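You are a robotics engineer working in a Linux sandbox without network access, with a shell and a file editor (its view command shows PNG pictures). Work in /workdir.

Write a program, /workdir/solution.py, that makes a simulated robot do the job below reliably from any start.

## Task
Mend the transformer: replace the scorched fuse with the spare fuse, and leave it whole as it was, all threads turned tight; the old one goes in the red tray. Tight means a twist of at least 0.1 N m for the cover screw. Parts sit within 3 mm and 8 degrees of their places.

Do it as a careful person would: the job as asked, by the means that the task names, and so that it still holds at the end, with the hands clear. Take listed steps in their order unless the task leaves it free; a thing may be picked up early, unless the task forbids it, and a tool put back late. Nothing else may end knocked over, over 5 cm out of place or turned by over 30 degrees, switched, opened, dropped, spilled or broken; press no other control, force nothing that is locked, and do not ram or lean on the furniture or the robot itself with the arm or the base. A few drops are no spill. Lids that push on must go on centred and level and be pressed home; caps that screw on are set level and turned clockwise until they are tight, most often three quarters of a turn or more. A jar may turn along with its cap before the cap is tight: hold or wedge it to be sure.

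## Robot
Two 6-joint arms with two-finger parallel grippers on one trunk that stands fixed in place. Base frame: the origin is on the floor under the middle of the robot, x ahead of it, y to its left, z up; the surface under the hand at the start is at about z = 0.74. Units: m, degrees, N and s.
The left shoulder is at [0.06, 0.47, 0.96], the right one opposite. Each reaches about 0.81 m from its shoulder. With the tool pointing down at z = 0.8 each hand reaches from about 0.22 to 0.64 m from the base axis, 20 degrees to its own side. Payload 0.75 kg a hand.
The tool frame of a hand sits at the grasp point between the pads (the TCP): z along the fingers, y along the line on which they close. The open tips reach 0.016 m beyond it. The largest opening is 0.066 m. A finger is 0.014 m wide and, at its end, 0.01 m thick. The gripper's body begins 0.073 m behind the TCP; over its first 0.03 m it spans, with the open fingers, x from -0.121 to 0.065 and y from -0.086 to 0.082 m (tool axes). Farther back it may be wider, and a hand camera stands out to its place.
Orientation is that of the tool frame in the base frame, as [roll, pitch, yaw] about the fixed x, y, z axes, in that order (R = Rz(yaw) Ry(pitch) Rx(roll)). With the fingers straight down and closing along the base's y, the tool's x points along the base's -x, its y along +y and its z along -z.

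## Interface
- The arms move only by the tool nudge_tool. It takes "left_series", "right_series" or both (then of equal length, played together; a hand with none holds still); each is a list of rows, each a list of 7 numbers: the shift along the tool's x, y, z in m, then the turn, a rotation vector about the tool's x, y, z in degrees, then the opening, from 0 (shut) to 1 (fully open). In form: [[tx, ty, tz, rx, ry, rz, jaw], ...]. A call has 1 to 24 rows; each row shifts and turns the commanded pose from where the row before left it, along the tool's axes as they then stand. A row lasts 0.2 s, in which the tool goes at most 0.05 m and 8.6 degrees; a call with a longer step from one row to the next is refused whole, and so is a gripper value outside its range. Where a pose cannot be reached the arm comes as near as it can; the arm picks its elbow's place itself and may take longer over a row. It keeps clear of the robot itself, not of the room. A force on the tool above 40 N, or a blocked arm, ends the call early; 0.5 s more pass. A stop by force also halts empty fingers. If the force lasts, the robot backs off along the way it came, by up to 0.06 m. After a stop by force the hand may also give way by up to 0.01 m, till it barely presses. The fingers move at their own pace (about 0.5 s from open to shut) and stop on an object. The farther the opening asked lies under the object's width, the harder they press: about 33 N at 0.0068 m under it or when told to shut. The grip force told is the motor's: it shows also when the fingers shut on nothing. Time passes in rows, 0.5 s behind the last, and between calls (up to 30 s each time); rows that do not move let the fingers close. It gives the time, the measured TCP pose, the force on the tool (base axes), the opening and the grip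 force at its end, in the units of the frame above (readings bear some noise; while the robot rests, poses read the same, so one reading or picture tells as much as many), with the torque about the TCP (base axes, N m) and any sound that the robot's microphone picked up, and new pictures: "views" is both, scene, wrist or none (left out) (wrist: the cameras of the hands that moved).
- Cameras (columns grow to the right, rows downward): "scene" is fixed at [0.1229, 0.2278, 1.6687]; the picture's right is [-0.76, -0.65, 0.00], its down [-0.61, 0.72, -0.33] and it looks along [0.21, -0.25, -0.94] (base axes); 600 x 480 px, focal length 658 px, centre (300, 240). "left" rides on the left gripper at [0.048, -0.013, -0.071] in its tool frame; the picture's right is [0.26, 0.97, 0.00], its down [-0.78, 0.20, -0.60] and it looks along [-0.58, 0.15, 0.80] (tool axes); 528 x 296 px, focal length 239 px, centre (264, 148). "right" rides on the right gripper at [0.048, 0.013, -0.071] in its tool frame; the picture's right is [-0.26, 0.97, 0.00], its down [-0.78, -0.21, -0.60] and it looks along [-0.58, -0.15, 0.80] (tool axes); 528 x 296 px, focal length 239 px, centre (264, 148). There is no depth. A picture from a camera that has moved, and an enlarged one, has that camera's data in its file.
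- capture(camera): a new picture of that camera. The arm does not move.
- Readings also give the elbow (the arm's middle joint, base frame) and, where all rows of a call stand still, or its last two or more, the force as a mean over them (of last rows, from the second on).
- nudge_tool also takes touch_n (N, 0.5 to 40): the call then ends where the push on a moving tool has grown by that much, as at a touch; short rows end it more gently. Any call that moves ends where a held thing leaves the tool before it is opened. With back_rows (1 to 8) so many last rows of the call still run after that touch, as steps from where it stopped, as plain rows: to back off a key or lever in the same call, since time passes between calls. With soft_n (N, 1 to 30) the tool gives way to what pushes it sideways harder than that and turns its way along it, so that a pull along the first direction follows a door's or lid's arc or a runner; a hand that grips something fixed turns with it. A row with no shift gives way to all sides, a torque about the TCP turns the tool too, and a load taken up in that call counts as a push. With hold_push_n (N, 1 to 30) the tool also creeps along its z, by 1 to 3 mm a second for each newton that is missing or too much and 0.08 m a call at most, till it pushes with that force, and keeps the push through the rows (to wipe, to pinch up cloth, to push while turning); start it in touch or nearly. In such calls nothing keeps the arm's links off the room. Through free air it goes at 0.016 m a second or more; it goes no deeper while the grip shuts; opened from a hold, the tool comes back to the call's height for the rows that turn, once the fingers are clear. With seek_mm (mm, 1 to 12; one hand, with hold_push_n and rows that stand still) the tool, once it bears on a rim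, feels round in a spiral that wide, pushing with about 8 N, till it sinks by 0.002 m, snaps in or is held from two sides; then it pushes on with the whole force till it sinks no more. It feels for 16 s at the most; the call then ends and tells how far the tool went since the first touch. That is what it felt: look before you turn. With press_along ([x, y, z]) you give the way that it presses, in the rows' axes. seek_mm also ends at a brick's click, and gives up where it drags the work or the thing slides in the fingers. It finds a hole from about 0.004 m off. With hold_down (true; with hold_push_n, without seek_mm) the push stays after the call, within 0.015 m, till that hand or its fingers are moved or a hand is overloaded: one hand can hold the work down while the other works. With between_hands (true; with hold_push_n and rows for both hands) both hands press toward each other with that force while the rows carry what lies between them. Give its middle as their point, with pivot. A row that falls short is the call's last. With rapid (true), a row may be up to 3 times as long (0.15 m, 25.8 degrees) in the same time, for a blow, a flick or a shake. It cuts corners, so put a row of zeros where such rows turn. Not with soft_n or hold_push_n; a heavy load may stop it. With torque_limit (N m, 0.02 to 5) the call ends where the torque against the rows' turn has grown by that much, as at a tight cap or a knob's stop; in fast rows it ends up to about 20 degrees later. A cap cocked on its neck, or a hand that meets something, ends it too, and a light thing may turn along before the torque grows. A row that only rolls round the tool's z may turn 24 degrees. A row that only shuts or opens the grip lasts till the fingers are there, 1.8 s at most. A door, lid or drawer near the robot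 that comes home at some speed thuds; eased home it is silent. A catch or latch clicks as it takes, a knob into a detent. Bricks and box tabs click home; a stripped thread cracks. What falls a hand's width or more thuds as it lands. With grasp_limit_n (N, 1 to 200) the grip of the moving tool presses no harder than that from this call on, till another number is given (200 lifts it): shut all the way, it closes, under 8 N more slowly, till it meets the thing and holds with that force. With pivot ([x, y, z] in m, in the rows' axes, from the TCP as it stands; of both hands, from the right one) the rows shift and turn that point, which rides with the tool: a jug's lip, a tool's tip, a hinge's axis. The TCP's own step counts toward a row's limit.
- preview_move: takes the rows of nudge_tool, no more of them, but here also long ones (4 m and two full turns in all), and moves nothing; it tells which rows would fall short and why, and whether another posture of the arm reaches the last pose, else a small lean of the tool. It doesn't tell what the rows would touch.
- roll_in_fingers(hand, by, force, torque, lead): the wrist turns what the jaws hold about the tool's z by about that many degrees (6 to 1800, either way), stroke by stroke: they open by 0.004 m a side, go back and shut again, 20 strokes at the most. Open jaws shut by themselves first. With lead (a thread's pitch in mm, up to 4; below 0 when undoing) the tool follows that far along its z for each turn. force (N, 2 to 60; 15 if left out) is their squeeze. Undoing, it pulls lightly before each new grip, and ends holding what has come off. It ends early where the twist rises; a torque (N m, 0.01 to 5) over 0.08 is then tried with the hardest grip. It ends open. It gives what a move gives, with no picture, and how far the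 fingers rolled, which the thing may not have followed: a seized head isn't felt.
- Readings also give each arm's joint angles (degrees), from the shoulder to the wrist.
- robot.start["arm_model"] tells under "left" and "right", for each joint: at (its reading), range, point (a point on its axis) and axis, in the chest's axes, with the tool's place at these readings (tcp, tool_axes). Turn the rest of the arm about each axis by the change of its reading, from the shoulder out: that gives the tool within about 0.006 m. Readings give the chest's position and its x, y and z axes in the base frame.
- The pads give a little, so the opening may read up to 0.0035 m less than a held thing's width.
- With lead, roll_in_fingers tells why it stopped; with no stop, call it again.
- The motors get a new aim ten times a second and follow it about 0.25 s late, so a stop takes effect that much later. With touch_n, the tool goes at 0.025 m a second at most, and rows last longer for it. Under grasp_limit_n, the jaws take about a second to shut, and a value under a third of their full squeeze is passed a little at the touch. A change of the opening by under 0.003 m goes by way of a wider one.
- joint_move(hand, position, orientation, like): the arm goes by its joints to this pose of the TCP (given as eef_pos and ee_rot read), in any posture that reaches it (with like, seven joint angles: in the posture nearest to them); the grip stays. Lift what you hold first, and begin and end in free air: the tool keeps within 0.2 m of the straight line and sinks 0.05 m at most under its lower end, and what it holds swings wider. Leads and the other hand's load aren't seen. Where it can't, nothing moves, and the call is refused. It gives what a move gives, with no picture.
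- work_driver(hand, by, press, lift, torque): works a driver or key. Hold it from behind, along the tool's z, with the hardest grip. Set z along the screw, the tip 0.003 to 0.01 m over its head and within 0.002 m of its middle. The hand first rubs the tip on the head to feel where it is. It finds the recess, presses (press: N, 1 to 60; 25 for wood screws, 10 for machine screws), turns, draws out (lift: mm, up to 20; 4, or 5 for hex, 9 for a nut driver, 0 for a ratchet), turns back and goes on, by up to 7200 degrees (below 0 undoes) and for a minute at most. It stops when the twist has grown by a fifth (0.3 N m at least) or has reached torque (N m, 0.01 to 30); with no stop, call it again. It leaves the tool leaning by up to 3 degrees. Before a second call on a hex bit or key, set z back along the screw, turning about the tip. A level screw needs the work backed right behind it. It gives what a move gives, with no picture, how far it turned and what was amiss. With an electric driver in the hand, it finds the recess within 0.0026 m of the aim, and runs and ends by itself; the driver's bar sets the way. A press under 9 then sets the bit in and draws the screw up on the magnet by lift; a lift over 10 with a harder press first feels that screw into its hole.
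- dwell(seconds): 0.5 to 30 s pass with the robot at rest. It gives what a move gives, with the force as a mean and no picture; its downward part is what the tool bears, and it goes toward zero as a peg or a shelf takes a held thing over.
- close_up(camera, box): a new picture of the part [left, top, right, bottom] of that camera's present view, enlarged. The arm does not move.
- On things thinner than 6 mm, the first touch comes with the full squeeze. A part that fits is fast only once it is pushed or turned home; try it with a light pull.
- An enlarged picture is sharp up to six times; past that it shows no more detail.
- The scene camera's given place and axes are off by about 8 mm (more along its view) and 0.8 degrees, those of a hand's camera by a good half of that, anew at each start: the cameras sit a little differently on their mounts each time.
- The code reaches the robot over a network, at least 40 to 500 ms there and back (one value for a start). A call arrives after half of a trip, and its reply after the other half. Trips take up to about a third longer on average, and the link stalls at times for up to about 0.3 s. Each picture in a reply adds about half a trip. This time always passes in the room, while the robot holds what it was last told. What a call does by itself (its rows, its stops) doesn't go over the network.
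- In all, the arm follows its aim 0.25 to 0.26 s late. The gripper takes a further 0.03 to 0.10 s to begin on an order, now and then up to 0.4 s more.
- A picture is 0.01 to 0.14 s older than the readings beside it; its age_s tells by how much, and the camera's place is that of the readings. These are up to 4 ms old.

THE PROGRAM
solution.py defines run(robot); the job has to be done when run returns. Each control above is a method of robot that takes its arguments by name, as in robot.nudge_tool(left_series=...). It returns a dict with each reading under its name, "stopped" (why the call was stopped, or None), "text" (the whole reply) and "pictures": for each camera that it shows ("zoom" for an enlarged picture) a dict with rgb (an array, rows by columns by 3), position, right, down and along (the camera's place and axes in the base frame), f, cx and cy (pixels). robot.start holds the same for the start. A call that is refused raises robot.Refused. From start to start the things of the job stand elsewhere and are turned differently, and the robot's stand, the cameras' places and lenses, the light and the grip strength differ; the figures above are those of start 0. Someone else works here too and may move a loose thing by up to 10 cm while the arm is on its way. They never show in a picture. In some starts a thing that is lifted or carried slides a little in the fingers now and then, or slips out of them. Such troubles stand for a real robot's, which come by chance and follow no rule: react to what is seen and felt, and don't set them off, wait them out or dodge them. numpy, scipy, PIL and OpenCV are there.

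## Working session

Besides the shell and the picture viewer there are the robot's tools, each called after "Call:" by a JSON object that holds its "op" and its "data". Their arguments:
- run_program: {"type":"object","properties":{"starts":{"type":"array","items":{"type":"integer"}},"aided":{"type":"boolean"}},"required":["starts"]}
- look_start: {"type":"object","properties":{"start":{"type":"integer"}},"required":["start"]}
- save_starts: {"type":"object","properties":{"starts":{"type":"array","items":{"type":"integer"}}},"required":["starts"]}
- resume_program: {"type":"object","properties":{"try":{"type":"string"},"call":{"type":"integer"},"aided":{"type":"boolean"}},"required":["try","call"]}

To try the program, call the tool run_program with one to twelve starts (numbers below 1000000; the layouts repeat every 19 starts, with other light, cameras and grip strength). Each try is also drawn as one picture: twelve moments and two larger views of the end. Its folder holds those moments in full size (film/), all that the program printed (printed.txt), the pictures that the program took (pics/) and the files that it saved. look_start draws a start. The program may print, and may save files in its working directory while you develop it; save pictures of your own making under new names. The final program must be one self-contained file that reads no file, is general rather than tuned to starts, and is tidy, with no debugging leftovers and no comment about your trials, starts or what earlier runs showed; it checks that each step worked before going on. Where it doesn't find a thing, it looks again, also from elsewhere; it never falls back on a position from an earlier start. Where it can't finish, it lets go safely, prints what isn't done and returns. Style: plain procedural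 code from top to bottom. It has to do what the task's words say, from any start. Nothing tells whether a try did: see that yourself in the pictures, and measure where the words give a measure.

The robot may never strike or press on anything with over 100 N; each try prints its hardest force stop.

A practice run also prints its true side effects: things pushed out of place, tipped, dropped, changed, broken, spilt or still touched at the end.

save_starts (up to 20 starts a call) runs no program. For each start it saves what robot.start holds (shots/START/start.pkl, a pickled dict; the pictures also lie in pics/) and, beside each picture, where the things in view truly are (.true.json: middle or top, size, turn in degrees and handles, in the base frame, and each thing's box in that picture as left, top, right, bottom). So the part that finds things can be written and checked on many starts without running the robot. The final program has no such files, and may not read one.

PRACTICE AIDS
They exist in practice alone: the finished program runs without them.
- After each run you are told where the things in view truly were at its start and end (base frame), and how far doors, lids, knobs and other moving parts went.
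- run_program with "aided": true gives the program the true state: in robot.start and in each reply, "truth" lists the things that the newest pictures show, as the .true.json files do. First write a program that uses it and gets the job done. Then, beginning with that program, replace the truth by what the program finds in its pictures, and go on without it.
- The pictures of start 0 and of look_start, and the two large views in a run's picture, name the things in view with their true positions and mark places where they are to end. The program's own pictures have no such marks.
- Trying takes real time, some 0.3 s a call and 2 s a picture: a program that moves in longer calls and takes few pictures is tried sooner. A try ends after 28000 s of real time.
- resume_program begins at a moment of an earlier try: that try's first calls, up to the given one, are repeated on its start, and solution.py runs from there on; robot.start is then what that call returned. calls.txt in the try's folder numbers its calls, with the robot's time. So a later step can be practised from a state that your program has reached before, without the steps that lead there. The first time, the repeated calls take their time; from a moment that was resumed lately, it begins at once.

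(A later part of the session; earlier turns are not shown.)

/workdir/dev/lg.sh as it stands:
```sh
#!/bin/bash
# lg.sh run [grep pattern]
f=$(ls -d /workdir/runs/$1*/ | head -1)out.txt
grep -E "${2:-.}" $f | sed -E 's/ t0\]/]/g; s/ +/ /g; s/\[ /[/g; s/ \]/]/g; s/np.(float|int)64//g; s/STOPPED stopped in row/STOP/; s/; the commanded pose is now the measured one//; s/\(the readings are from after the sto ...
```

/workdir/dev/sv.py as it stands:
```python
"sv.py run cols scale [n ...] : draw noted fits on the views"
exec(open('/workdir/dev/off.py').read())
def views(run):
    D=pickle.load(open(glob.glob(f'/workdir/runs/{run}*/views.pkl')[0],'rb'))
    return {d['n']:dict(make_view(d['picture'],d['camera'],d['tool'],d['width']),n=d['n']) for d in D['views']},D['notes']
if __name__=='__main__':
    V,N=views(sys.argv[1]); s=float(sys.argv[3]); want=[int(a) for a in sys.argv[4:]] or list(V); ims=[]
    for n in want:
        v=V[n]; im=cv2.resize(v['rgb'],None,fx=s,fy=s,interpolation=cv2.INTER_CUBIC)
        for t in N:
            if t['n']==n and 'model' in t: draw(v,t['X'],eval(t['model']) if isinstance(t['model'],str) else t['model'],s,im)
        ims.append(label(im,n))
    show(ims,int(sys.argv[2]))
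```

Call:
{"op": "run_program", "data": {"starts": [112,113,114,115,116,117,118,119,120,121,122,123], "aided": true}}

```text
start 112: the program ran to its end; ended at 758 s after 456 calls; force stops 0; side effects: none; picture: runs/056_start112/film.png
truly, at the start (base frame, m): transformer base middle [0.27, -0.075, 0.768], turned -117.0 degrees; blue transformer cover middle [0.276, -0.062, 0.772], turned -117.0 degrees; spare fuse middle [0.239, 0.098, 0.764], turned -83.0 degrees; cover screw middle [0.276, -0.062, 0.796], turned -117.0 degrees; red tray top [0.338, 0.14, 0.744], turned -108.0 degrees; orange screwdriver middle [0.281, -0.327, 0.85], turned -64.0 degrees; wooden tool stand middle [0.278, -0.323, 0.773], turned -58.0 degrees; wooden fuse rest middle [0.242, 0.081, 0.751], turned -83.0 degrees; red tray middle [0.338, 0.14, 0.752], turned -108.0 degrees; transformer leaflet middle [0.619, -0.046, 0.873], turned -75.0 degrees
truly, at the end (base frame, m): transformer base middle [0.263, -0.08, 0.768], turned -120.0 degrees; blue transformer cover middle [0.27, -0.067, 0.772], turned -120.0 degrees; spare fuse middle [0.251, -0.1, 0.772], turned -120.0 degrees; cover screw middle [0.27, -0.067, 0.796], turned -43.0 degrees; scorched fuse middle [0.354, 0.148, 0.749], turned -114.0 degrees; red tray top [0.338, 0.14, 0.744], turned -108.0 degrees; orange screwdriver middle [0.281, -0.327, 0.85], turned -64.0 degrees; wooden tool stand middle [0.278, -0.323, 0.773], turned -58.0 degrees; red tray middle [0.338, 0.14, 0.752], turned -108.0 degrees; cream cord switch middle [0.42, 0.6, 0.748], turned -20.0 degrees; wooden fuse rest middle [0.24, 0.081, 0.751], turned -82.0 degrees; brown mailer right inner wall middle [0.295,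 0.681, 0.741], turned to 0.0 degrees (shut 90.0, open 0.0)
truly, parts that move: brown mailer right inner wall turns from 90 (shut) to 0 (open) degrees: 0 at the start, 0 to 0 on the way, 0 at the end

start 113: the program ran to its end; ended at 702 s after 424 calls; force stops 0; side effects: none; picture: runs/056_start113/film.png
truly, at the start (base frame, m): transformer base middle [0.35, -0.175, 0.768], turned -81.0 degrees; blue transformer cover middle [0.348, -0.161, 0.772], turned -81.0 degrees; spare fuse middle [0.202, 0.078, 0.764], turned -53.0 degrees; cover screw middle [0.348, -0.161, 0.796], turned -81.0 degrees; red tray top [0.345, 0.021, 0.744], turned 81.0 degrees; orange screwdriver middle [0.339, -0.375, 0.85], turned -74.0 degrees; red tray middle [0.345, 0.021, 0.752], turned 81.0 degrees; wooden fuse rest middle [0.214, 0.064, 0.751], turned -53.0 degrees; wooden tool stand middle [0.337, -0.37, 0.773], turned -68.0 degrees; transformer leaflet middle [0.597, -0.15, 0.873], turned -98.0 degrees
truly, at the end (base frame, m): transformer base middle [0.357, -0.172, 0.768], turned -79.0 degrees; blue transformer cover middle [0.355, -0.158, 0.772], turned -79.0 degrees; spare fuse middle [0.361, -0.194, 0.772], turned -79.0 degrees; cover screw middle [0.355, -0.158, 0.796], turned 7.0 degrees; scorched fuse middle [0.35, 0.022, 0.749], turned -126.0 degrees; red tray top [0.345, 0.021, 0.744], turned 81.0 degrees; orange screwdriver middle [0.339, -0.375, 0.85], turned -74.0 degrees; wooden tool stand middle [0.337, -0.37, 0.773], turned -68.0 degrees; brown mailer right inner wall middle [0.295, 0.631, 0.741], turned to 0.0 degrees (shut 90.0, open 0.0); wooden fuse rest middle [0.253, 0.061, 0.751], turned -52.0 degrees
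truly, parts that move: brown mailer right inner wall turns from 90 (shut) to 0 (open) degrees: 0 at the start, 0 to 0 on the way, 0 at the end; brown mailer right wall top turns from 90 (shut) to 0 (open) degrees: 0 at the start, 0 to 0 on the way, 0 at the end

start 114: the program ran to its end; ended at 1122 s after 659 calls; force stops 0; side effects: none; picture: runs/056_start114/film.png
truly, at the start (base frame, m): transformer base middle [0.259, -0.012, 0.768], turned -103.0 degrees; blue transformer cover middle [0.262, 0.002, 0.772], turned -103.0 degrees; spare fuse middle [0.212, 0.216, 0.764], turned -86.0 degrees; cover screw middle [0.262, 0.002, 0.796], turned -103.0 degrees; red tray top [0.369, -0.012, 0.744], turned 95.0 degrees; orange screwdriver middle [0.416, -0.214, 0.85], turned -70.0 degrees; wooden fuse rest middle [0.214, 0.198, 0.751], turned -86.0 degrees; red tray middle [0.369, -0.012, 0.752], turned 95.0 degrees; transformer leaflet middle [0.616, 0.048, 0.873], turned -91.0 degrees; wooden tool stand middle [0.414, -0.21, 0.773], turned -65.0 degrees
truly, at the end (base frame, m): transformer base middle [0.26, -0.017, 0.768], turned -102.0 degrees; blue transformer cover middle [0.388, 0.205, 0.767], turned -70.0 degrees; spare fuse middle [0.255, -0.041, 0.772], turned -102.0 degrees; cover screw middle [0.488, 0.236, 0.744], turned 105.0 degrees; scorched fuse middle [0.371, -0.016, 0.749], turned -29.0 degrees; red tray top [0.369, -0.012, 0.744], turned 95.0 degrees; orange screwdriver middle [0.416, -0.214, 0.85], turned -70.0 degrees; wooden fuse rest middle [0.24, 0.196, 0.751], turned -86.0 degrees; wooden tool stand middle [0.414, -0.21, 0.773], turned -65.0 degrees
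close_transformer: the left arm was stopped on its way: stopped in row 8 (left hand): the held thing left the tool; the commanded pose is now the measured one
close_transformer: cannot find the cover screw
close_transformer: cannot find the cover screw
close_transformer: cannot find the cover screw
close_transformer: cannot find the cover screw
close_transformer: cannot find the cover screw
Not done: put the cover back; tighten the cover screw; leave the transformer facing as it did

start 115: the program ran to its end; ended at 767 s after 452 calls; force stops 0; side effects: none; picture: runs/056_start115/film.png
truly, at the start (base frame, m): transformer base middle [0.313, -0.034, 0.768], turned -12.0 degrees; blue transformer cover middle [0.299, -0.031, 0.772], turned -12.0 degrees; spare fuse middle [0.318, 0.114, 0.764], turned -97.0 degrees; red tray top [0.44, 0.13, 0.744], turned -90.0 degrees; wooden fuse rest middle [0.317, 0.096, 0.751], turned -97.0 degrees; orange screwdriver middle [0.471, -0.287, 0.85], turned -90.0 degrees; red tray middle [0.44, 0.13, 0.752], turned -90.0 degrees; wooden tool stand middle [0.471, -0.282, 0.773], turned -84.0 degrees; transformer leaflet middle [0.701, -0.035, 0.873], turned -82.0 degrees
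truly, at the end (base frame, m): transformer base middle [0.311, -0.032, 0.768], turned -15.0 degrees; blue transformer cover middle [0.298, -0.028, 0.772], turned -16.0 degrees; spare fuse middle [0.332, -0.038, 0.772], turned 165.0 degrees; cover screw middle [0.297, -0.028, 0.796], turned 74.0 degrees; scorched fuse middle [0.448, 0.121, 0.749], turned 60.0 degrees; red tray top [0.44, 0.13, 0.744], turned -90.0 degrees; orange screwdriver middle [0.471, -0.287, 0.85], turned -90.0 degrees; wooden tool stand middle [0.471, -0.282, 0.773], turned -84.0 degrees; wooden fuse rest middle [0.317, 0.096, 0.751], turned -97.0 degrees; red tray middle [0.44, 0.13, 0.752], turned -90.0 degrees

start 116: the program ran to its end; ended at 1138 s after 565 calls; force stops 0; side effects: none; picture: runs/056_start116/film.png
truly, at the start (base frame, m): transformer base middle [0.3, -0.183, 0.768], turned -86.0 degrees; blue transformer cover middle [0.299, -0.169, 0.772], turned -86.0 degrees; spare fuse middle [0.225, 0.092, 0.764], turned -90.0 degrees; cover screw middle [0.299, -0.169, 0.796], turned -86.0 degrees; red tray top [0.357, -0.023, 0.744], turned -18.0 degrees; orange screwdriver middle [0.432, -0.26, 0.85], turned -77.0 degrees; red tray middle [0.357, -0.023, 0.752], turned -18.0 degrees; wooden tool stand middle [0.431, -0.255, 0.773], turned -71.0 degrees; wooden fuse rest middle [0.225, 0.074, 0.751], turned -90.0 degrees; transformer leaflet middle [0.662, -0.046, 0.873], turned -88.0 degrees
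truly, at the end (base frame, m): transformer base middle [0.304, -0.186, 0.768], turned -85.0 degrees; blue transformer cover middle [0.303, -0.172, 0.772], turned -85.0 degrees; cover screw middle [0.303, -0.172, 0.796], turned 115.0 degrees; scorched fuse middle [0.358, -0.016, 0.749], turned -127.0 degrees; red tray top [0.357, -0.023, 0.744], turned -18.0 degrees; orange screwdriver middle [0.432, -0.26, 0.85], turned -77.0 degrees; wooden tool stand middle [0.431, -0.255, 0.773], turned -71.0 degrees; wooden fuse rest middle [0.26, 0.073, 0.751], turned -90.0 degrees; brown mailer right inner wall middle [0.295, 0.681, 0.741], turned to 0.0 degrees (shut 90.0, open 0.0)
truly, parts that move: brown mailer right inner wall turns from 90 (shut) to 0 (open) degrees: 0 at the start, 0 to 0 on the way, 0 at the end
fit_spare: the spare is not where it was

start 117: the program ran to its end; ended at 809 s after 472 calls; force stops 0; side effects: none; picture: runs/056_start117/film.png
truly, at the start (base frame, m): transformer base middle [0.349, -0.131, 0.768], turned -126.0 degrees; blue transformer cover middle [0.357, -0.12, 0.772], turned -126.0 degrees; spare fuse middle [0.291, 0.144, 0.764], turned -82.0 degrees; cover screw middle [0.357, -0.12, 0.796], turned -126.0 degrees; red tray top [0.392, 0.099, 0.744], turned -173.0 degrees; orange screwdriver middle [0.461, -0.312, 0.85], turned -128.0 degrees; wooden tool stand middle [0.465, -0.307, 0.773], turned -122.0 degrees; red tray middle [0.392, 0.099, 0.752], turned -173.0 degrees; wooden fuse rest middle [0.294, 0.127, 0.751], turned -82.0 degrees; transformer leaflet middle [0.66, -0.127, 0.873], turned -97.0 degrees
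truly, at the end (base frame, m): transformer base middle [0.339, -0.132, 0.768], turned -132.0 degrees; blue transformer cover middle [0.349, -0.121, 0.772], turned -132.0 degrees; spare fuse middle [0.323, -0.149, 0.772], turned -132.0 degrees; cover screw middle [0.348, -0.122, 0.796], turned -71.0 degrees; scorched fuse middle [0.404, 0.103, 0.749], turned -156.0 degrees; red tray top [0.392, 0.099, 0.744], turned -173.0 degrees; orange screwdriver middle [0.461, -0.312, 0.85], turned -128.0 degrees; wooden tool stand middle [0.465, -0.307, 0.773], turned -122.0 degrees; wooden fuse rest middle [0.294, 0.127, 0.751], turned -82.0 degrees; red tray middle [0.392, 0.099, 0.752], turned -173.0 degrees; cream cord switch middle [0.47, 0.6, 0.748], turned -20.0 degrees
bin_old_fuse: the scorched slipped out of the fingers

start 118: the program ran to its end; ended at 630 s after 401 calls; force stops 0; side effects: none; picture: runs/056_start118/film.png
truly, at the start (base frame, m): transformer base middle [0.333, -0.075, 0.768], turned -119.0 degrees; blue transformer cover middle [0.34, -0.063, 0.772], turned -119.0 degrees; spare fuse middle [0.277, 0.166, 0.764], turned -92.0 degrees; cover screw middle [0.34, -0.063, 0.796], turned -119.0 degrees; red tray top [0.44, 0.13, 0.744], turned -90.0 degrees; orange screwdriver middle [0.452, -0.318, 0.85], turned -123.0 degrees; wooden fuse rest middle [0.277, 0.148, 0.751], turned -92.0 degrees; wooden tool stand middle [0.455, -0.314, 0.773], turned -117.0 degrees; red tray middle [0.44, 0.13, 0.752], turned -90.0 degrees; transformer leaflet middle [0.71, -0.021, 0.873], turned -105.0 degrees
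truly, at the end (base frame, m): transformer base middle [0.328, -0.076, 0.768], turned -121.0 degrees; blue transformer cover middle [0.336, -0.063, 0.772], turned -121.0 degrees; spare fuse middle [0.317, -0.095, 0.772], turned 59.0 degrees; cover screw middle [0.336, -0.064, 0.796], turned -90.0 degrees; scorched fuse middle [0.45, 0.116, 0.749], turned -126.0 degrees; red tray top [0.44, 0.13, 0.744], turned -90.0 degrees; orange screwdriver middle [0.452, -0.318, 0.85], turned -123.0 degrees; wooden tool stand middle [0.455, -0.314, 0.773], turned -117.0 degrees; wooden fuse rest middle [0.277, 0.148, 0.751], turned -92.0 degrees; red tray middle [0.44, 0.13, 0.752], turned -90.0 degrees

start 119: the program ran to its end; ended at 693 s after 449 calls; force stops 0; side effects: none; picture: runs/056_start119/film.png
truly, at the start (base frame, m): transformer base middle [0.529, -0.142, 0.768], turned -79.0 degrees; blue transformer cover middle [0.526, -0.128, 0.772], turned -79.0 degrees; spare fuse middle [0.369, 0.029, 0.764], turned -69.0 degrees; cover screw middle [0.526, -0.128, 0.796], turned -79.0 degrees; red tray top [0.54, 0.08, 0.744], turned -90.0 degrees; orange screwdriver middle [0.43, -0.324, 0.85], turned -134.0 degrees; wooden fuse rest middle [0.376, 0.012, 0.751], turned -69.0 degrees; wooden tool stand middle [0.433, -0.32, 0.773], turned -128.0 degrees; red tray middle [0.54, 0.08, 0.752], turned -90.0 degrees
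truly, at the end (base frame, m): transformer base middle [0.53, -0.142, 0.768], turned -83.0 degrees; blue transformer cover middle [0.528, -0.128, 0.772], turned -83.0 degrees; cover screw middle [0.528, -0.128, 0.796], turned -10.0 degrees; scorched fuse middle [0.54, 0.073, 0.749], turned 143.0 degrees; red tray top [0.54, 0.08, 0.744], turned -90.0 degrees; orange screwdriver middle [0.43, -0.324, 0.85], turned -134.0 degrees; wooden tool stand middle [0.433, -0.32, 0.773], turned -128.0 degrees

start 120: the program ran to its end; ended at 851 s after 596 calls; force stops 3, the hardest at 40 N; side effects: none; picture: runs/056_start120/film.png
truly, at the start (base frame, m): transformer base middle [0.356, -0.281, 0.768], turned -75.0 degrees; blue transformer cover middle [0.353, -0.268, 0.772], turned -75.0 degrees; spare fuse middle [0.402, 0.047, 0.764], turned -105.0 degrees; cover screw middle [0.353, -0.268, 0.796], turned -75.0 degrees; red tray top [0.451, -0.096, 0.744], turned -19.0 degrees; orange screwdriver middle [0.506, -0.328, 0.85], turned -71.0 degrees; wooden fuse rest middle [0.398, 0.03, 0.751], turned -105.0 degrees; red tray middle [0.451, -0.096, 0.752], turned -19.0 degrees; wooden tool stand middle [0.504, -0.323, 0.773], turned -65.0 degrees
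truly, at the end (base frame, m): transformer base middle [0.364, -0.283, 0.768], turned -75.0 degrees; blue transformer cover middle [0.362, -0.27, 0.772], turned -75.0 degrees; spare fuse middle [0.37, -0.306, 0.772], turned -75.0 degrees; cover screw middle [0.361, -0.27, 0.796], turned -57.0 degrees; scorched fuse middle [0.454, -0.092, 0.749], turned -137.0 degrees; red tray top [0.451, -0.096, 0.744], turned -19.0 degrees; orange screwdriver middle [0.506, -0.328, 0.85], turned -71.0 degrees; wooden tool stand middle [0.504, -0.323, 0.773], turned -65.0 degrees; brown mailer right inner wall middle [0.395, 0.581, 0.741], turned to 0.0 degrees (shut 90.0, open 0.0); brown mailer right wall top middle [0.395, 0.62, 0.741], turned to 0.0 degrees (shut 90.0, open 0.0); cream cord switch middle [0.52, 0.5, 0.748], turned -20.0 degrees; brown mailer right front ear middle [0.298, 0.672, 0.741], turned to -0.0 degrees (shut 90.0, open 0.0); red tray middle [0.451, -0.096, 0.752], turned -19.0 degrees
truly, parts that move: brown mailer right inner wall turns from 90 (shut) to 0 (open) degrees: 0 at the start, 0 to 0 on the way, 0 at the end; brown mailer right wall top turns from 90 (shut) to 0 (open) degrees: 0 at the start, 0 to 0 on the way, 0 at the end; brown mailer right front ear turns from 90 (shut) to 0 (open) degrees: -0 at the start, -0 to -0 on the way, -0 at the end

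start 121: the program ran to its end; ended at 804 s after 437 calls; force stops 1, the hardest at 40 N; side effects: none; picture: runs/056_start121/film.png
truly, at the start (base frame, m): transformer base middle [0.514, -0.155, 0.768], turned -154.0 degrees; blue transformer cover middle [0.526, -0.149, 0.772], turned -154.0 degrees; spare fuse middle [0.437, 0.012, 0.764], turned -83.0 degrees; cover screw middle [0.526, -0.149, 0.796], turned -154.0 degrees; red tray top [0.54, 0.03, 0.744], turned -90.0 degrees; orange screwdriver middle [0.41, -0.33, 0.85], turned -101.0 degrees; wooden tool stand middle [0.411, -0.325, 0.773], turned -95.0 degrees; wooden fuse rest middle [0.44, -0.005, 0.751], turned -83.0 degrees; red tray middle [0.54, 0.03, 0.752], turned -90.0 degrees
truly, at the end (base frame, m): transformer base middle [0.513, -0.153, 0.768], turned -154.0 degrees; blue transformer cover middle [0.526, -0.147, 0.772], turned -154.0 degrees; spare fuse middle [0.493, -0.163, 0.772], turned -154.0 degrees; cover screw middle [0.525, -0.147, 0.796], turned -81.0 degrees; scorched fuse middle [0.547, 0.039, 0.749], turned -133.0 degrees; red tray top [0.54, 0.03, 0.744], turned -90.0 degrees; orange screwdriver middle [0.41, -0.33, 0.85], turned -101.0 degrees; wooden tool stand middle [0.411, -0.325, 0.773], turned -95.0 degrees; brown mailer right inner wall middle [0.445, 0.631, 0.741], turned to 0.0 degrees (shut 90.0, open 0.0)
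truly, parts that move: brown mailer right inner wall turns from 90 (shut) to 0 (open) degrees: 0 at the start, 0 to 0 on the way, 0 at the end

start 122: the program ran to its end; ended at 667 s after 435 calls; force stops 0; side effects: none; picture: runs/056_start122/film.png
truly, at the start (base frame, m): transformer base middle [0.295, -0.054, 0.768], turned -95.0 degrees; blue transformer cover middle [0.296, -0.04, 0.772], turned -95.0 degrees; spare fuse middle [0.425, 0.104, 0.764], turned -76.0 degrees; cover screw middle [0.296, -0.04, 0.796], turned -95.0 degrees; red tray top [0.412, -0.072, 0.744], turned 70.0 degrees; orange screwdriver middle [0.376, -0.316, 0.85], turned -84.0 degrees; wooden fuse rest middle [0.43, 0.087, 0.751], turned -76.0 degrees; wooden tool stand middle [0.375, -0.311, 0.773], turned -78.0 degrees; red tray middle [0.412, -0.072, 0.752], turned 70.0 degrees
truly, at the end (base frame, m): transformer base middle [0.299, -0.05, 0.768], turned -98.0 degrees; blue transformer cover middle [0.302, -0.036, 0.772], turned -98.0 degrees; spare fuse middle [0.296, -0.072, 0.772], turned -98.0 degrees; cover screw middle [0.301, -0.036, 0.796], turned -34.0 degrees; scorched fuse middle [0.414, -0.071, 0.749], turned -130.0 degrees; red tray top [0.412, -0.072, 0.744], turned 71.0 degrees; orange screwdriver middle [0.376, -0.316, 0.85], turned -84.0 degrees; wooden tool stand middle [0.375, -0.311, 0.773], turned -78.0 degrees; wooden fuse rest middle [0.43, 0.087, 0.751], turned -76.0 degrees; red tray middle [0.412, -0.072, 0.752], turned 71.0 degrees

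start 123: the program ran to its end; ended at 857 s after 460 calls; force stops 0; side effects: none; picture: runs/056_start123/film.png
truly, at the start (base frame, m): transformer base middle [0.314, -0.186, 0.768], turned -79.0 degrees; blue transformer cover middle [0.312, -0.173, 0.772], turned -79.0 degrees; spare fuse middle [0.265, 0.098, 0.764], turned -105.0 degrees; cover screw middle [0.312, -0.173, 0.796], turned -79.0 degrees; red tray top [0.404, 0.005, 0.744], turned -35.0 degrees; orange screwdriver middle [0.291, -0.383, 0.85], turned -68.0 degrees; red tray middle [0.404, 0.005, 0.752], turned -35.0 degrees; wooden tool stand middle [0.289, -0.378, 0.773], turned -62.0 degrees; wooden fuse rest middle [0.261, 0.08, 0.751], turned -105.0 degrees; transformer leaflet middle [0.659, -0.129, 0.873], turned -82.0 degrees
truly, at the end (base frame, m): transformer base middle [0.313, -0.195, 0.768], turned -82.0 degrees; blue transformer cover middle [0.311, -0.182, 0.772], turned -82.0 degrees; spare fuse middle [0.317, -0.218, 0.772], turned -82.0 degrees; cover screw middle [0.311, -0.181, 0.796], turned 110.0 degrees; scorched fuse middle [0.406, 0.009, 0.749], turned -125.0 degrees; red tray top [0.404, 0.005, 0.744], turned -35.0 degrees; orange screwdriver middle [0.291, -0.383, 0.85], turned -68.0 degrees; wooden tool stand middle [0.289, -0.378, 0.773], turned -62.0 degrees; wooden fuse rest middle [0.261, 0.08, 0.751], turned -105.0 degrees
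```

```bash
cd /workdir && dev/lg.sh 056_start114 '.' 260 | awk '/MARK close_tr/{f=1} f' | head -42 | cut -c1-260
```

```text
272 t440 MARK close_transformer
272 t440 travel left [.27 .03 .86] z .86 room .023
274 t443 locate .822 [.2 4.4 -.2 .3 -.2 -.]
274 t443 locate .499 [-3.6 -4.3 .1 -.3 .3 .]
274 t443 travel left [.27 -.05 .83] z .86 room .023
276 t447 locate .819 [-.4 -4.6 -.3 -.3 -.2 -.1]
277 t447 locate .826 [.1 . . -. -. .]
277 t447 base [.27 -.01 .8] -99.586 [base [.26, -.017, .768] y-102]
277 t447 travel left [.27 -.01 .84] z .84 room .024
279 t449 locate .905 [.5 2.1 . .3 . .1]
279 t449 travel left [.27 -.01 .81] z .86 room .023
281 t451 locate .878 [-.6 . -.1 -.1 .2 -.]
282 t451 seat [268.95 -7.21 797.83] 797.745 [base [.26, -.017, .768] y-102]
282 t451 travel left [.36 .26 .89] z .86 room .023
284 t455 recognise cover [(0.96), (0.24)] [.36 .22 .79]
284 t455 travel left [.36 .22 .84] z .86 room .023
286 t457 locate .992 [-.9 -2.6 -.6 .3 -.4 .]
289 t460 locate 1.0 [.2 . .4 -.1 -. .1]
292 t463 locate 1.0 [. .2 -. -.1 -.1 -.]
294 t465 cover in hand 1.0 [-.1 -. -. -.6 -. .3] F=[-1.0, -.2, 4.9] Tz=-.02 w=53.8 [cover [.352, .222, .768] y-89]
297 t469 cover in hand 1.0 [-.1 -. . -.1 -.1 -.] F=[-.6, .8, -7.3] Tz=0.02 w=53.8 [cover [.351, .224, .834] y-88 t1]
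297 t469 travel left [.27 -.01 .87] z .88 room .023
298 t471 STOP 8 (left hand): the held thing left the tool
298 t471 TROUBLE close_transformer the left arm was stopped on its way: stopped in row 8 (left hand): the held thing left the tool [cover [.393, .198, .767] y-69 t90] [base [.26, -.017, .768] y-102] [screw [.488, .236, .744] y105 t76] [spare [.255, -.041, .772
300 t474 travel left [.3 .1 .9] z .897 room .025
302 t476 recognise cover [(0.13), (0.06), (0.0)] [.42 .17 .8]
302 t476 travel left [.25 .36 1.05] z .9 room .025
304 t480 travel left [.3 .32 1.08] z 1.051 room .025
306 t483 travel left [.3 .12 1.08] z 1.071 room .025
308 t485 travel left [.25 .36 1.05] z 1.05 room .025
309 t488 travel right [.3 -.32 1.08] z 1.06 room .025
311 t491 travel right [.3 -.12 1.08] z 1.076 room .025
313 t494 travel right [.25 -.36 1.05] z 1.05 room .025
314 t497 recognise cover [(1.0), (0.98), (0.54), (0.16), (0.15), (0.1)] [.4 .2 .79]
314 t497 travel left [.37 .26 .93] z .928 room .025
316 t501 recognise cover [(1.0), (0.23), (0.15)] [.4 .19 .79]
316 t501 travel left [.39 .24 .84] z .86 room .023
318 t503 locate .953 [-1.2 -1.7 .3 .8 -.1 .1]
319 t503 travel left [.38 .21 .96] z .843 room .025
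321 t507 locate 1.0 [.6 -5. -1.9 -.1 . -.3]
322 t507 spot .0 0 None [screw [.488, .236, .744] y105 t76]
322 t507 travel left [.39 .21 .91] z .91 room .025
```

```bash
cd /workdir && cat src/75_cover.py
```

```text
# ---------------------------------------------------------------- the cover

CLAMP = 0.66  # the full squeeze on the cover, yet too wide to catch the screw should the cover slip


def rise_by(hand, height, opening=None):
    """Straight up, as far as the arm allows."""
    move(hand, within_reach(hand, shift(z=height) @ tool(hand), 0.594), opening, step=0.015)


def gripping(hand):
    least, most = (48, 58) if S["load"][hand][0] == "cover" else (7, 13)
    return least * MM < width(hand) < most * MM


def check_grip(hand):
    if not gripping(hand):
        raise Failed(f"the {S['load'][hand][0]} slipped out of the fingers")


def take_load(hand, name, X):
    """Note that the fingers have shut on the thing at the pose X; they square it and centre it."""
    held = inv(tool(hand)) @ X
    x, y = unit(held[:3, 0] * [1, 0, 1]), [0, np.sign(held[1, 1]), 0]
    S["load"][hand] = (name, frame(np.c_[x, y, np.cross(x, y)], held[:3, 3] * [1, 0, 1]))
    S["origin"][name], S["where"][name] = S["where"][name], "hand"


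def cover_in_hand(hand):
    """The cover's pose in the tool's frame, looked up anew in case it has slid or swung."""
    check_grip(hand)
    view, guess = hand_view(hand), tool(hand) @ S["load"][hand][1]
    spread = [0.3 * MM, 0.5 * MM, 3 * MM, 1, 5, 1.5]
    X, share = fit([view], COVER, guess, spread)
    if share < 0.7:
        X, share = max((fit([view], COVER, guess @ shift(z=-slide * MM) @ turn(y=swing), spread)
                        for slide in (-4, 0, 4, 8, 12) for swing in range(-24, 25, 6)), key=lambda f: f[1])
    say("cover in hand", share, off(guess, X), st(hand), tr("cover")); note(model=COVER, X=X)  #D
    if share > 0.5:
        S["load"][hand] = ("cover", inv(tool(hand)) @ X)
    return S["load"][hand][1]


def cover_grip(hand):
    """The grip that suits both the cover where it is and its place on the base."""
    return max((COVER_GRIP, turn(z=180) @ COVER_GRIP),
               key=lambda G: min(ease(hand, S["place"][name] @ G, ["cover", "base"]) for name in ("cover", "base")))


def grip_cover(hand):
    """Shut the fingers across the cover's middle; returns its pose."""
    approach(hand, "cover", cover_grip(hand))
    grip = cover_grip(hand)
    travel(hand, S["place"]["cover"] @ shift(z=0.05) @ grip, OPEN)
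    X = pinpoint(hand, "cover", COVER, 0.012, square_up=True)
    settle(hand, X @ shift(z=0.028) @ grip, 1.5 * MM)
    X = pinpoint(hand, "cover", COVER, 0.004)
    move(hand, X @ shift(z=2 * MM) @ grip, step=0.012)
    sink(hand, X @ grip, 1.5 * MM, 3)
    X = pinpoint(hand, "cover", COVER, 0.004)
    play(hand, [(STILL, 0.85), (STILL, CLAMP)])
    return X


def take_cover(hand):
    take_load(hand, "cover", grip_cover(hand))
    S.setdefault("seat height", (tool(hand) @ cover_in_hand(hand))[2, 3])
    rise_by(hand, 0.03)
    check_grip(hand)
    rise_by(hand, 0.037)
    cover_in_hand(hand)


def cover_offset(hand, X):
    """Where the middle of the held cover is, seen from the pose X."""
    check_grip(hand)
    say("offset", off(X, tool(hand) @ S["load"][hand][1]), st(hand))  #D
    return (inv(X) @ tool(hand) @ S["load"][hand][1])[:3, 3]


def carry_cover(hand, X):
    """Carry the cover over the pose X and lower it most of the way."""
    held = S["load"][hand][1]
    travel(hand, X @ shift(z=0.075) @ inv(held), load=at(held, COVER_RIM), ignore=["cover"])
    held = cover_in_hand(hand)
    settle(hand, X @ shift(z=0.064) @ inv(held), 1.5 * MM)
    for z in (0.045, 0.03, 0.018):
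        stopped = move(hand, X @ shift(z=z) @ inv(held), step=0.005, touch_n=20)
        held = cover_in_hand(hand)
        if lean(tool(hand) @ held) > 4 or (stopped and cover_offset(hand, X)[2] > z + 5 * MM):
            raise Failed("the cover meets something on its way down")


def press_cover(hand, X):
    """Lower the cover until it bears; returns how high above the pose X that is."""
    play(hand, [(STILL, CLAMP)] * 10, hold_push_n=4)
    play(hand, [(STILL, CLAMP)] * 4, hold_push_n=1)
    cover_in_hand(hand)
    return cover_offset(hand, X)[2]


def release_cover(hand, where):
    X = tool(hand) @ S["load"].pop(hand)[1]
    play(hand, [(STILL, 0.85), (STILL, OPEN)])
    S["where"]["cover"] = where
    remember("cover", level(X[:2, 3], X[2, 3], heading(X)))
    rise_by(hand, 0.045)
    pinpoint(hand, "cover", COVER, 0.012)
    say("released", tr("cover", "base", "screw"))  #D


def park_cover(hand):
    """Stand the held cover on the table; if the base turns out to hang under it, take both back."""
    spot = parking_place(hand, inv(S["load"][hand][1]))
    spot[2, 3] = S["seat height"] - 5 * MM
    carry_cover(hand, spot)
    if press_cover(hand, spot) < 7 * MM or S["origin"]["cover"] == "table":
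        return release_cover(hand, "table")
    rise_by(hand, 0.05)
    carry_cover(hand, S["place"]["base"])
    press_cover(hand, S["place"]["base"])
    release_cover(hand, "base")
    S["rise"] = THREAD - 2 * MM
    raise Failed("the cover cannot be put down")


def open_transformer(hand):
    """Undo the screw, lift the cover with the loose screw in it, and stand it on the table."""
    if S["where"]["cover"] == "base":
        if S["rise"] < THREAD:
            loosen_screw(hand)
        take_cover(hand)
        park_cover(hand)


def hover(hand, X):
    """Hold the cover over the pose X, with the tip of the hanging screw just clear of the post."""
    for _ in range(8):
        x, y, z = cover_offset(hand, X)
        goal = X @ shift(z=np.clip(z - 0.5 * MM, 11 * MM, max(12 * MM, z - 3 * MM))) @ inv(S["load"][hand][1])
        if z < 9.8 * MM:
            creep(hand, shift(z=16 * MM - z) @ tool(hand), step=1.5 * MM)
        elif np.hypot(x, y) > 0.7 * MM or z > 13.5 * MM or lean(inv(goal) @ tool(hand)) > 1.5:
            creep(hand, goal, step=1 * MM)
        else:
            break


def screw_in_hand(hand, rise):
    """How far the screw's head lies from the middle of the held cover, if taken to stand this high."""
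    return find_head(hand, tool(hand) @ S["load"][hand][1], rise, rise > 0)[2]


def seat_cover(hand, X):
    """Lower the cover so that it slides over the base and the screw's tip drops into the post. If the cover
    hangs on an edge, or the tip lands beside the bore and the screw leans, raise it for another go."""
    for nudge in ((0, 0), (0, 0), (0, 1), (0, -1), (1, 0), (-1, 0)):
        aim = X @ shift(*np.array(nudge) * MM)
        if cover_offset(hand, X)[2] < 9.8 * MM:
            creep(hand, shift(z=17 * MM - cover_offset(hand, X)[2]) @ tool(hand), step=1.5 * MM)
        hanging = screw_in_hand(hand, 0.0)
        say("hanging", hanging * 1e3)  #D
        hover(hand, aim @ shift(*-hanging))
        for _ in range(2):
            if cover_offset(hand, X)[2] > 4.8 * MM:
                creep(hand, aim @ shift(z=3.5 * MM) @ inv(S["load"][hand][1]), step=1 * MM)
        if lean(tool(hand) @ cover_in_hand(hand)) > 2.2 or cover_offset(hand, X)[2] > 5.5 * MM:
            say("hung", tr("screw", "cover", "base"))  #D
            continue
        leaning = screw_in_hand(hand, THREAD - cover_offset(hand, X)[2])
        say("peck", leaning * 1e3, tr("screw", "cover", "base"))  #D
        if norm(leaning) < 3 * MM and abs(press_cover(hand, X)) < 2.5 * MM:
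            leaning = screw_in_hand(hand, THREAD)
            say("down", leaning * 1e3, tr("screw", "cover", "base"))  #D
            if norm(leaning) < 3 * MM:
                return
    raise Failed("the cover does not go down over the base with its screw in the post")


def close_transformer(hand):
    """Put the cover back. The base is measured from the posture in which the hand will set the cover on it."""
    open_transformer(hand)
    if S["screw in doubt"]:
        restore_screw(hand)
    S["screw in doubt"] = True  # should this go wrong
    find_base(hand)
    for height in (0.045, 0.018):
        travel(hand, S["place"]["base"] @ shift(z=height) @ cover_grip(hand), OPEN)
        X = pinpoint(hand, "base", BASE, 0.006, square_up=True)
    X, zero = level(X[:2, 3], S["seat height"], heading(X)), S["zero"][hand].copy()
    close_view(hand, X[:3, 3], 0.04); note(model=BASE, X=X)  #D
    say("seat", X[:3, 3] * 1e3, S["place"]["base"][2, 3] * 1e3, tr("base"))  #D
    take_cover(hand)
    S["zero"][hand] = zero
    carry_cover(hand, X)
    seat_cover(hand, X)
    release_cover(hand, "base")
    S["rise"] = THREAD


def turn_back(hand):
    """The loose transformer may have turned along with its screw: slide it round to face as it did."""
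    for _ in range(3):
        drift = wrap(2 * (S["facing"] - heading(S["place"]["cover"]))) / 2
        if abs(drift) < 15:
            return
        X = grip_cover(hand)
        play(hand, spin(-drift, CLAMP, 3), hold_push_n=2)
        set_jaws(hand, OPEN)
        rise_by(hand, 0.045)
        remember("cover", X @ turn(z=drift))
        inspect_screw(hand, 0.0)
    raise Failed("the transformer does not turn back")
```

```bash
cd /workdir && ls runs/056_start114/film | head -20; python3 dev/sv.py 056_start114 2 0.9 297 318 321 322; dev/lg.sh 056_start114 'spot|TROUBLE' 200 | awk '/TROUBLE/{f=1} f' | head -24 | cut -c1-150
```

```text
00_0s.png
01_31s.png
02_89s.png
03_131s.png
04_190s.png
05_268s.png
06_418s.png
07_565s.png
08_697s.png
09_817s.png
10_1010s.png
11_1122s.png
298 t471 TROUBLE close_transformer the left arm was stopped on its way: stopped in row 8 (left hand): the held thing left the tool [cover [.393, .198,
322 t507 spot .0 0 None [screw [.488, .236, .744] y105 t76]
324 t513 spot .0 0 None [screw [.488, .236, .744] y105 t76]
326 t517 spot .0 0 None [screw [.488, .236, .744] y105 t76]
328 t520 spot .0 0 None [screw [.488, .236, .744] y105 t76]
330 t526 spot .0 0 None [screw [.488, .236, .744] y105 t76]
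332 t528 spot .0 0 None [screw [.488, .236, .744] y105 t76]
334 t530 spot .0 0 None [screw [.488, .236, .744] y105 t76]
336 t534 spot .354 76 (array([396.75, 122.21, 732.56]), 130) [screw [.488, .236, .744] y105 t76]
338 t539 spot .0 0 None [screw [.488, .236, .744] y105 t76]
340 t542 spot .0 0 None [screw [.488, .236, .744] y105 t76]
342 t546 spot .0 0 None [screw [.488, .236, .744] y105 t76]
344 t551 spot .0 0 None [screw [.488, .236, .744] y105 t76]
346 t553 spot .0 0 None [screw [.488, .236, .744] y105 t76]
348 t556 spot .0 0 None [screw [.488, .236, .744] y105 t76]
350 t560 spot .0 0 None [screw [.488, .236, .744] y105 t76]
352 t565 spot .0 0 None [screw [.488, .236, .744] y105 t76]
354 t567 spot .0 0 None [screw [.488, .236, .744] y105 t76]
356 t570 spot .287 76 (array([262.41, 146.26, 732.78]), -40) [screw [.488, .236, .744] y105 t76]
358 t573 spot .309 76 (array([252.93, 67.52, 747.34]), 130) [screw [.488, .236, .744] y105 t76]
360 t578 spot .0 0 None [screw [.488, .236, .744] y105 t76]
362 t582 spot .0 0 None [screw [.488, .236, .744] y105 t76]
364 t588 spot .0 0 None [screw [.488, .236, .744] y105 t76]
366 t591 spot .0 0 None [screw [.488, .236, .744] y105 t76]
```

View /workdir/tmp/v.png

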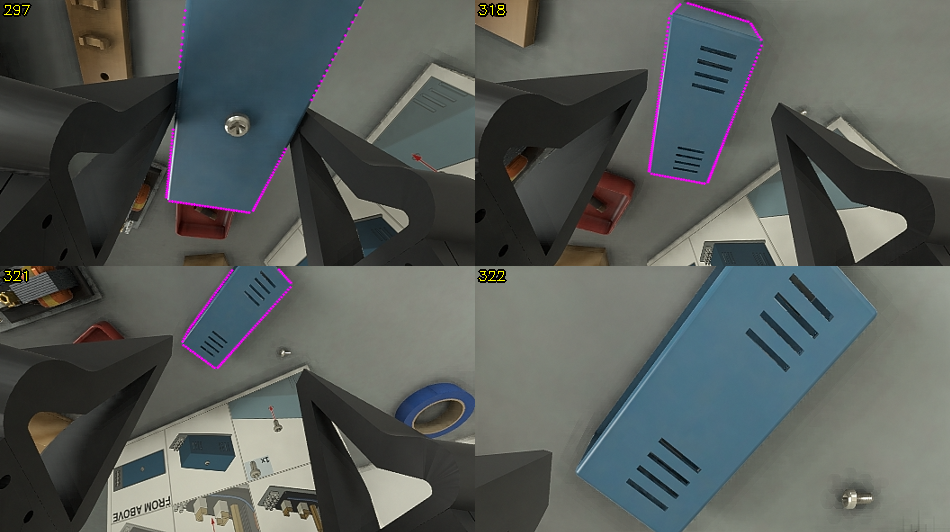

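```bash
cd /workdir && for d in runs/0[3-5]*_start*; do f=$d/out.txt; [ -f $f ] || continue; grep -h -E 'TROUBLE (open_tr|close_tr)' $f | grep -E 'slipped|left the tool' | head -3 | sed -E 's/np\.float64//g; s/the (left|right) arm was stopped on its way: stopped in//; s/; the commanded pose is now the measured one//; s/\[spare.*//; s/\[base[^]]*\][^]]*\]//; s/0\././g; s/TROUBLE//; s/_transformer//;s/the held thing left the tool/LEFT/; s/the cover slipped out of the fingers/SLIP/' | sed "s|^|$(basename $d) |"; done | cut -c1-190; ls runs | sed 's/_start.*//' | uniq -c | tail -22 | awk '{printf "%s:%s ",$2,$1}'
```

```text
039_start39 295 t406  close SLIP [cover [.299, -.097, .769] y-16 t85]  [screw [.309, -.065, .759] y-66 t154] 
039_start39 435 t567  close SLIP [cover [.305, -.161, .865] y-16 t119]  [screw [.309, -.081, .744] y30 t76] 
039_start39 462 t594  close SLIP [cover [.248, -.199, .768] y52 t179]  [screw [.309, -.081, .744] y30 t76] 
040_start49 127 t215  open SLIP [cover [.456, -.09, .772] y-117 t0]  [screw [.41, -.079, .748] y-161 t180] 
040_start55 136 t230  open SLIP [cover [.276, -.061, .772] y-116 t0]  [screw [.277, -.061, .802] y-14 t0] 
047_start54 321 t441  close SLIP [cover [.269, .269, .767] y-110 t0]  [screw [.269, .27, .791] y6 t0] 
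048_start61 134 t234  open SLIP [cover [.345, -.063, .779] y-116 t4]  [screw [.347, -.065, .802] y-53 t2] 
048_start62 297 t552  close SLIP [cover [.436, -.166, .767] y-81 t0]  [screw [.436, -.165, .791] y34 t0] 
055_start27 141 t258  open SLIP [cover [.297, -.038, .772] y-95 t0]  [screw [.295, -.041, .802] y-113 t47] 
056_start114 298 t471  close  row 8 (left hand): LEFT [cover [.393, .198, .767] y-69 t90]  [screw [.488, .236, .744] y105 t76] 
035:2 036:3 037:3 038:6 039:6 040:9 041:1 042:1 043:1 044:1 045:4 046:2 047:4 048:10 049:12 050:3 051:12 052:12 053:10 054:4 055:6 056:12 
```

```bash
cd /workdir && cat src/60_plan.py
```

```text
# ---------------------------------------------------------------- keeping clear of things

# Boxes round each thing, in its own frame: x from, x to, half the width, height above the table
BOXES = {"base": [(-0.068, 0.096, 0.029, 0.06)],
         "cover": [(-0.066, 0.066, 0.027, 0.062)],
         "tray": [(-0.055, 0.055, 0.04, 0.024)],
         "rest": [(-0.028, 0.063, 0.02, 0.03)],
         "stand": [(-0.04, 0.04, 0.04, 0.066), (-0.022, 0.022, 0.022, 0.215)],
         "spare": [(-0.019, 0.019, 0.006, 0.011)],
         "scorched": [(-0.019, 0.019, 0.006, 0.011)]}
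OUTLINE = np.array([(-121, -25), (-121, 25), (-30, 86), (30, 86), (65, 35), (65, -35), (30, -86), (-30, -86)]) * MM
BODY = np.array([[*scale * (a + t * (b - a)), -z] for a, b in zip(OUTLINE, np.roll(OUTLINE, 1, 0)) for t in (0, 0.33, 0.67)
                 for scale, z in ((0.6, 0.073), (1, 0.073), (1, 0.12), (1, 0.17))])
FINGERS = np.vstack([finger_tip(0.026, side, length) for side in (1, -1) for length in (30, 60)])
COVER_RIM = np.array([[x, y, -55] for x in np.linspace(-66, 66, 7) for y in (-27, 0, 27)]) * MM
NOTHING = np.zeros((0, 3))
# Balls round one side of the shut gripper that the robot keeps off its trunk (centre, radius); two ride on the finger
BALLS = np.array([[1, 5, 10, 34], [0, 6, -45, 54], [3, 42, -102, 70], [-118, 10, -115, 31], [55, 0, -92, 37]]) * MM


def room(points, ignore=()):
    """The least distance from the points to the things on the table."""
    least = 1.0
    for name, X in S["place"].items():
        if name not in ignore:
            x, y, z = at(inv(level(X[:2, 3], TABLE, heading(X))), points).T
            for x0, x1, half, top in BOXES[name]:
                out = np.c_[np.maximum(x0 - x, x - x1), abs(y) - half, z - top]
                least = min(least, (norm(out.clip(0), axis=1) + out.max(1).clip(None, 0)).min())
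    return least


def footprint(name):
    """Points round a thing, at the height of the table."""
    X = S["place"][name]
    outline = [[x, y, 0] for x0, x1, half, _ in BOXES[name] for x in np.linspace(x0, x1, 5) for y in (half, -half)]
    return at(level(X[:2, 3], TABLE, heading(X)), outline)


def trunk_room(hand, T, opening=AJAR):
    """How far the gripper stays from where the robot would stop it at the front or the top of its trunk."""
    balls = BALLS + np.outer([1, 1, 0, 0, 0], [0, 0.033 * opening, 0, 0])
    balls = np.r_[balls, balls * [1, -1, 1, 1]]
    out = at(advanced(T, -S["skew"][hand]), balls[:, :3])[:, [0, 2]] - S["trunk"]
    return (norm(out.clip(0), axis=1) - balls[:, 3]).min()


def shortfall(hand, name, grips, ignore):
    """How far to draw a thing away from the trunk so that the hand has room at these (pose, opening) pairs."""
    distance, most = 0.0, 0.035 - S["drawn"].get(name, 0.0)
    while (distance < most and min(trunk_room(hand, shift(distance) @ T, opening) for T, opening in grips) < 0.012
           and room(footprint(name) + [distance, 0, 0], ignore) > 0.006):
        distance += 1 * MM
    say("shortfall", name, distance, S["place"][name][0, 3], S["skew"][hand][:3] * 1e3)  #D
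    return distance


def elbow(hand, T):
    wrist, root = at(T, [0, 0, -0.2]), shoulder(hand)
    along = unit(wrist - root)
    bend = np.sqrt(max(0.0, 0.306 ** 2 - (stretch(hand, T) / 2) ** 2))
    return (wrist + root) / 2 + bend * unit([0, 0, 1] - along[2] * along)


def arm_points(hand, T, load=NOTHING):
    """Points on the gripper, on its load and under the forearm."""
    forearm = np.linspace(at(T, [0, 0, -0.2]), elbow(hand, T), 8) - [0, 0, 0.04]
    return np.r_[at(T, np.r_[BODY, FINGERS, load]), forearm]


def ease(hand, T, ignore=()):
    """The hand's room at a pose, less a toll for a stretched arm and a wound-up wrist; below 0 it is no use."""
    reach, roll = stretch(hand, T), abs(wrist_roll(hand, T))
    if reach > 0.592 or roll > 150:
        return -reach - roll / 1000
    space = min(room(arm_points(hand, T), ignore), trunk_room(hand, T), 0.04)
    return space - 0.4 * max(0.0, reach - 0.555) - roll * 3e-5


def best_grip(hand, name, grip, ignore=()):
    """The grip (the tool's pose in the thing's frame) or its half-turned twin, whichever comes easier."""
    return max((grip, turn(z=180) @ grip), key=lambda G: ease(hand, S["place"][name] @ G, (name, *ignore)))


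def fuse_grip(pitch=0):
    """Fingers across the fuse's middle; a pitch leans the wrist back along the fuse for more reach."""
    return DOWN @ turn(y=-pitch) @ shift(-pitch * 0.22 * MM, 0, -11.5 * MM)


COVER_GRIP = shift(z=-3 * MM) @ DOWN


def free_spots(hand):
    """Points in the hand's reach on the strip of table that the things stand on, and the strip's limits."""
    xs = np.concatenate([footprint(name)[:, 0] for name in ("base", "tray", "rest")])
    near, far = np.clip(min(xs), 0.21, 0.31), max(xs)
    grid = np.array([(x, y) for x in np.arange(max(near + 0.02, 0.26), far - 0.02, 0.01) for y in np.arange(-0.5, 0.5, 0.015)])
    reach = norm(grid - shoulder(hand)[:2], axis=1)
    return grid[(reach > 0.25) & (reach < 0.59)], near, far


def detour(xy):
    """A toll for a spot that is far from the base or behind the screwdriver."""
    base, stand = (S["place"][name][:2, 3] for name in ("base", "stand"))
    return 0.05 * norm(xy - base) + 0.15 * max(0.0, 0.15 - norm(np.linspace(base, xy, 8) - stand, axis=1).min())


def parking_place(hand, grip):
    """Where to stand the cover: with room round it, close to the base, and out of the way of the fuses
    and of the rest, should that have to be drawn away from the trunk."""
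    spots, near, far = free_spots(hand)
    tray, options = S["place"]["tray"][:2, 3], []
    drawn = [max(0.0, 0.26 - S["place"]["rest"][0, 3]) * (S["where"]["spare"] == "rest"), 0, 0]
    for xy in spots:
        if room(np.array([[*xy, TABLE]]), ["cover"]) < 0.035:
            continue
        for swing in range(-90, 91, 15):
            X = level(xy, TABLE + 55 * MM, heading(S["place"]["cover"]) + swing)
            rim = at(X, COVER_RIM)
            if near - 0.005 < rim[:, 0].min() and rim[:, 0].max() < far + 0.01:
                toll = detour(xy) + 0.06 * max(0.0, 0.25 - norm(xy - tray)) + 3e-5 * abs(swing)
                space = min(room(rim, ["cover"]), room(rim - drawn, set(S["place"]) - {"rest"}), 0.045)
                options.append((space - toll, toll, X))
    options.sort(key=lambda option: -option[0])
    rated = [(min(score, ease(hand, X @ grip, ["cover"]) + 0.005 - toll), X) for score, toll, X in options[:1000]]
    if not rated:
        raise Failed("there is no room to put the cover down")
    say("parking", max(r[0] for r in rated), len(options))  #D
    return max(rated, key=lambda option: option[0])[1]


def relay_place(hand, other, pitch, name):
    """Where a fuse can lie for one hand to take it upright and the other at the pitch: (ease, pose)."""
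    best = (-9.0, None)
    for xy in free_spots(hand)[0]:
        toll = detour(xy) + 0.5 * max(0.0, 0.055 - room(np.array([[*xy, TABLE]]), [name]))
        if 0.04 - toll > best[0] and norm(xy - shoulder(other)[:2]) < 0.7:
            for swing in (0, 30, -30):
                X = level(xy, TABLE + 5.3 * MM, bearing(other, xy) + 180 + swing)
                score = ease(other, X @ fuse_grip(pitch), [name])
                if score - toll > best[0]:
                    score = min(score, max(ease(hand, X @ turn(z=flip) @ fuse_grip(), [name]) for flip in (0, 180)))
                    best = max(best, (score - toll, X), key=lambda option: option[0])
    return best


def release_pose(hand, held):
    """The easiest pose from which a fuse, held so, drops well inside the tray: (ease, pose)."""
    tray, options = S["place"]["tray"], []
    for x, y in [(x, y) for x in (0, -0.022, 0.022) for y in (0, -0.01, 0.01)]:
        point = at(tray, [x, y, 6 * MM])
        for roll in (0, -30, 30, -60, 60):
            for limit in (0.56, 0.575, 0.588):
                upright = level(point[:2], point[2], bearing(hand, point) + 180 - roll) @ DOWN
                T = within_reach(hand, upright, limit - 0.01) @ shift(*-held[:3, 3])
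                options.append((ease(hand, T, ["tray", "scorched"]) - 0.3 * np.hypot(x, y) - 2e-4 * lean(T), T))
    return max(options, key=lambda option: option[0])


def viewpoint(hand, point):
    """A pose from which the hand's camera sees the point beyond the shut fingers."""
    poses = [level(point[:2], point[2], bearing(hand, point) + 180 - roll) @ DOWN @ turn(y=-pitch) @ shift(0.02, 0, -0.17)
             for pitch in range(0, 46, 5) for roll in (0, -30, 30, -60, 60)]
    return max(poses, key=lambda T: ease(hand, T) - 2e-4 * lean(T))


def past_trunk(T, point):
    """The pose, swung outward about a point on the table until the trunk does not hide that from the camera."""
    for angle in range(0, 41, 2):
        swung = shift(*point) @ turn(y=angle) @ shift(*-point) @ T
        if at(swung, [0.048, 0, -0.071])[0] + point[0] > 0.41:
            break
    return swung


def raised(T, z):
    return shift(z=max(0.0, z - T[2, 3])) @ T


def crossing(hand, A, B):
    """Poses from A, over the hand, to B, with the wrist turning the way that its range allows."""
    roll = reading(hand, "joint angles")[6] * (1 if hand == "right" else -1)
    roll += wrap(wrist_roll(hand, A) - roll)
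    swing = bearing(hand, B[:3, 3]) - bearing(hand, A[:3, 3]) + roll - wrist_roll(hand, B)
    first, last = (gap(level(T[:2, 3], T[2, 3], heading(T)) @ DOWN, T) for T in (A, B))
    poses = []
    for t in np.linspace(0, 1, int(max(norm(B[:3, 3] - A[:3, 3]) / 0.038, abs(swing) / 7.5)) + 2):
        p = A[:3, 3] + t * (B[:3, 3] - A[:3, 3])
        upright = level(p[:2], p[2], heading(A) + t * swing) @ DOWN
        poses.append(within_reach(hand, advanced(upright, first + t * (last - first)), 0.588))
    return poses


def travel(hand, goal, opening=None, load=NOTHING, ignore=(), make_way=True):
    """Up, across and down to the goal, no higher than the things on the way make it needful.
    The other hand is first sent out of the way."""
    if S["at work"] - {hand} and make_way:
        stand_by(HANDS[hand == "left"])
    S["at work"].add(hand)
    routes = []
    for z in np.arange(0.80, 1.03, 0.02):
        route = crossing(hand, raised(tool(hand), z), raised(goal, z))
        space = min(min(room(arm_points(hand, T, load), ignore), trunk_room(hand, T, OPEN) + 0.015) for T in route)
        routes.append((min(space, 0.025) - 0.03 * z, route))
        if space >= 0.025:
            break
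    route = max(routes, key=lambda option: option[0])[1]
    say("travel", hand, goal[:3, 3], "z", min(T[2, 3] for T in route), "room", max(r[0] for r in routes) + 0.024)  #D
    if norm(route[-1][:3, 3] - goal[:3, 3]) < MM:
        route = route[:-1]
    if move(hand, within_reach(hand, goal, 0.594), opening, via=route):
        raise Failed(f"the {hand} arm was stopped on its way: {S['now']['stopped']}")


def stand_by(hand):
    if hand in S["at work"]:
        point = np.array([0.25, 0.36 if hand == "left" else -0.36])
        travel(hand, level(point, 1.05, bearing(hand, point) + 180) @ DOWN, make_way=False)
        S["at work"].remove(hand)


def clear_hands():
    for hand in HANDS:
        stand_by(hand)
```

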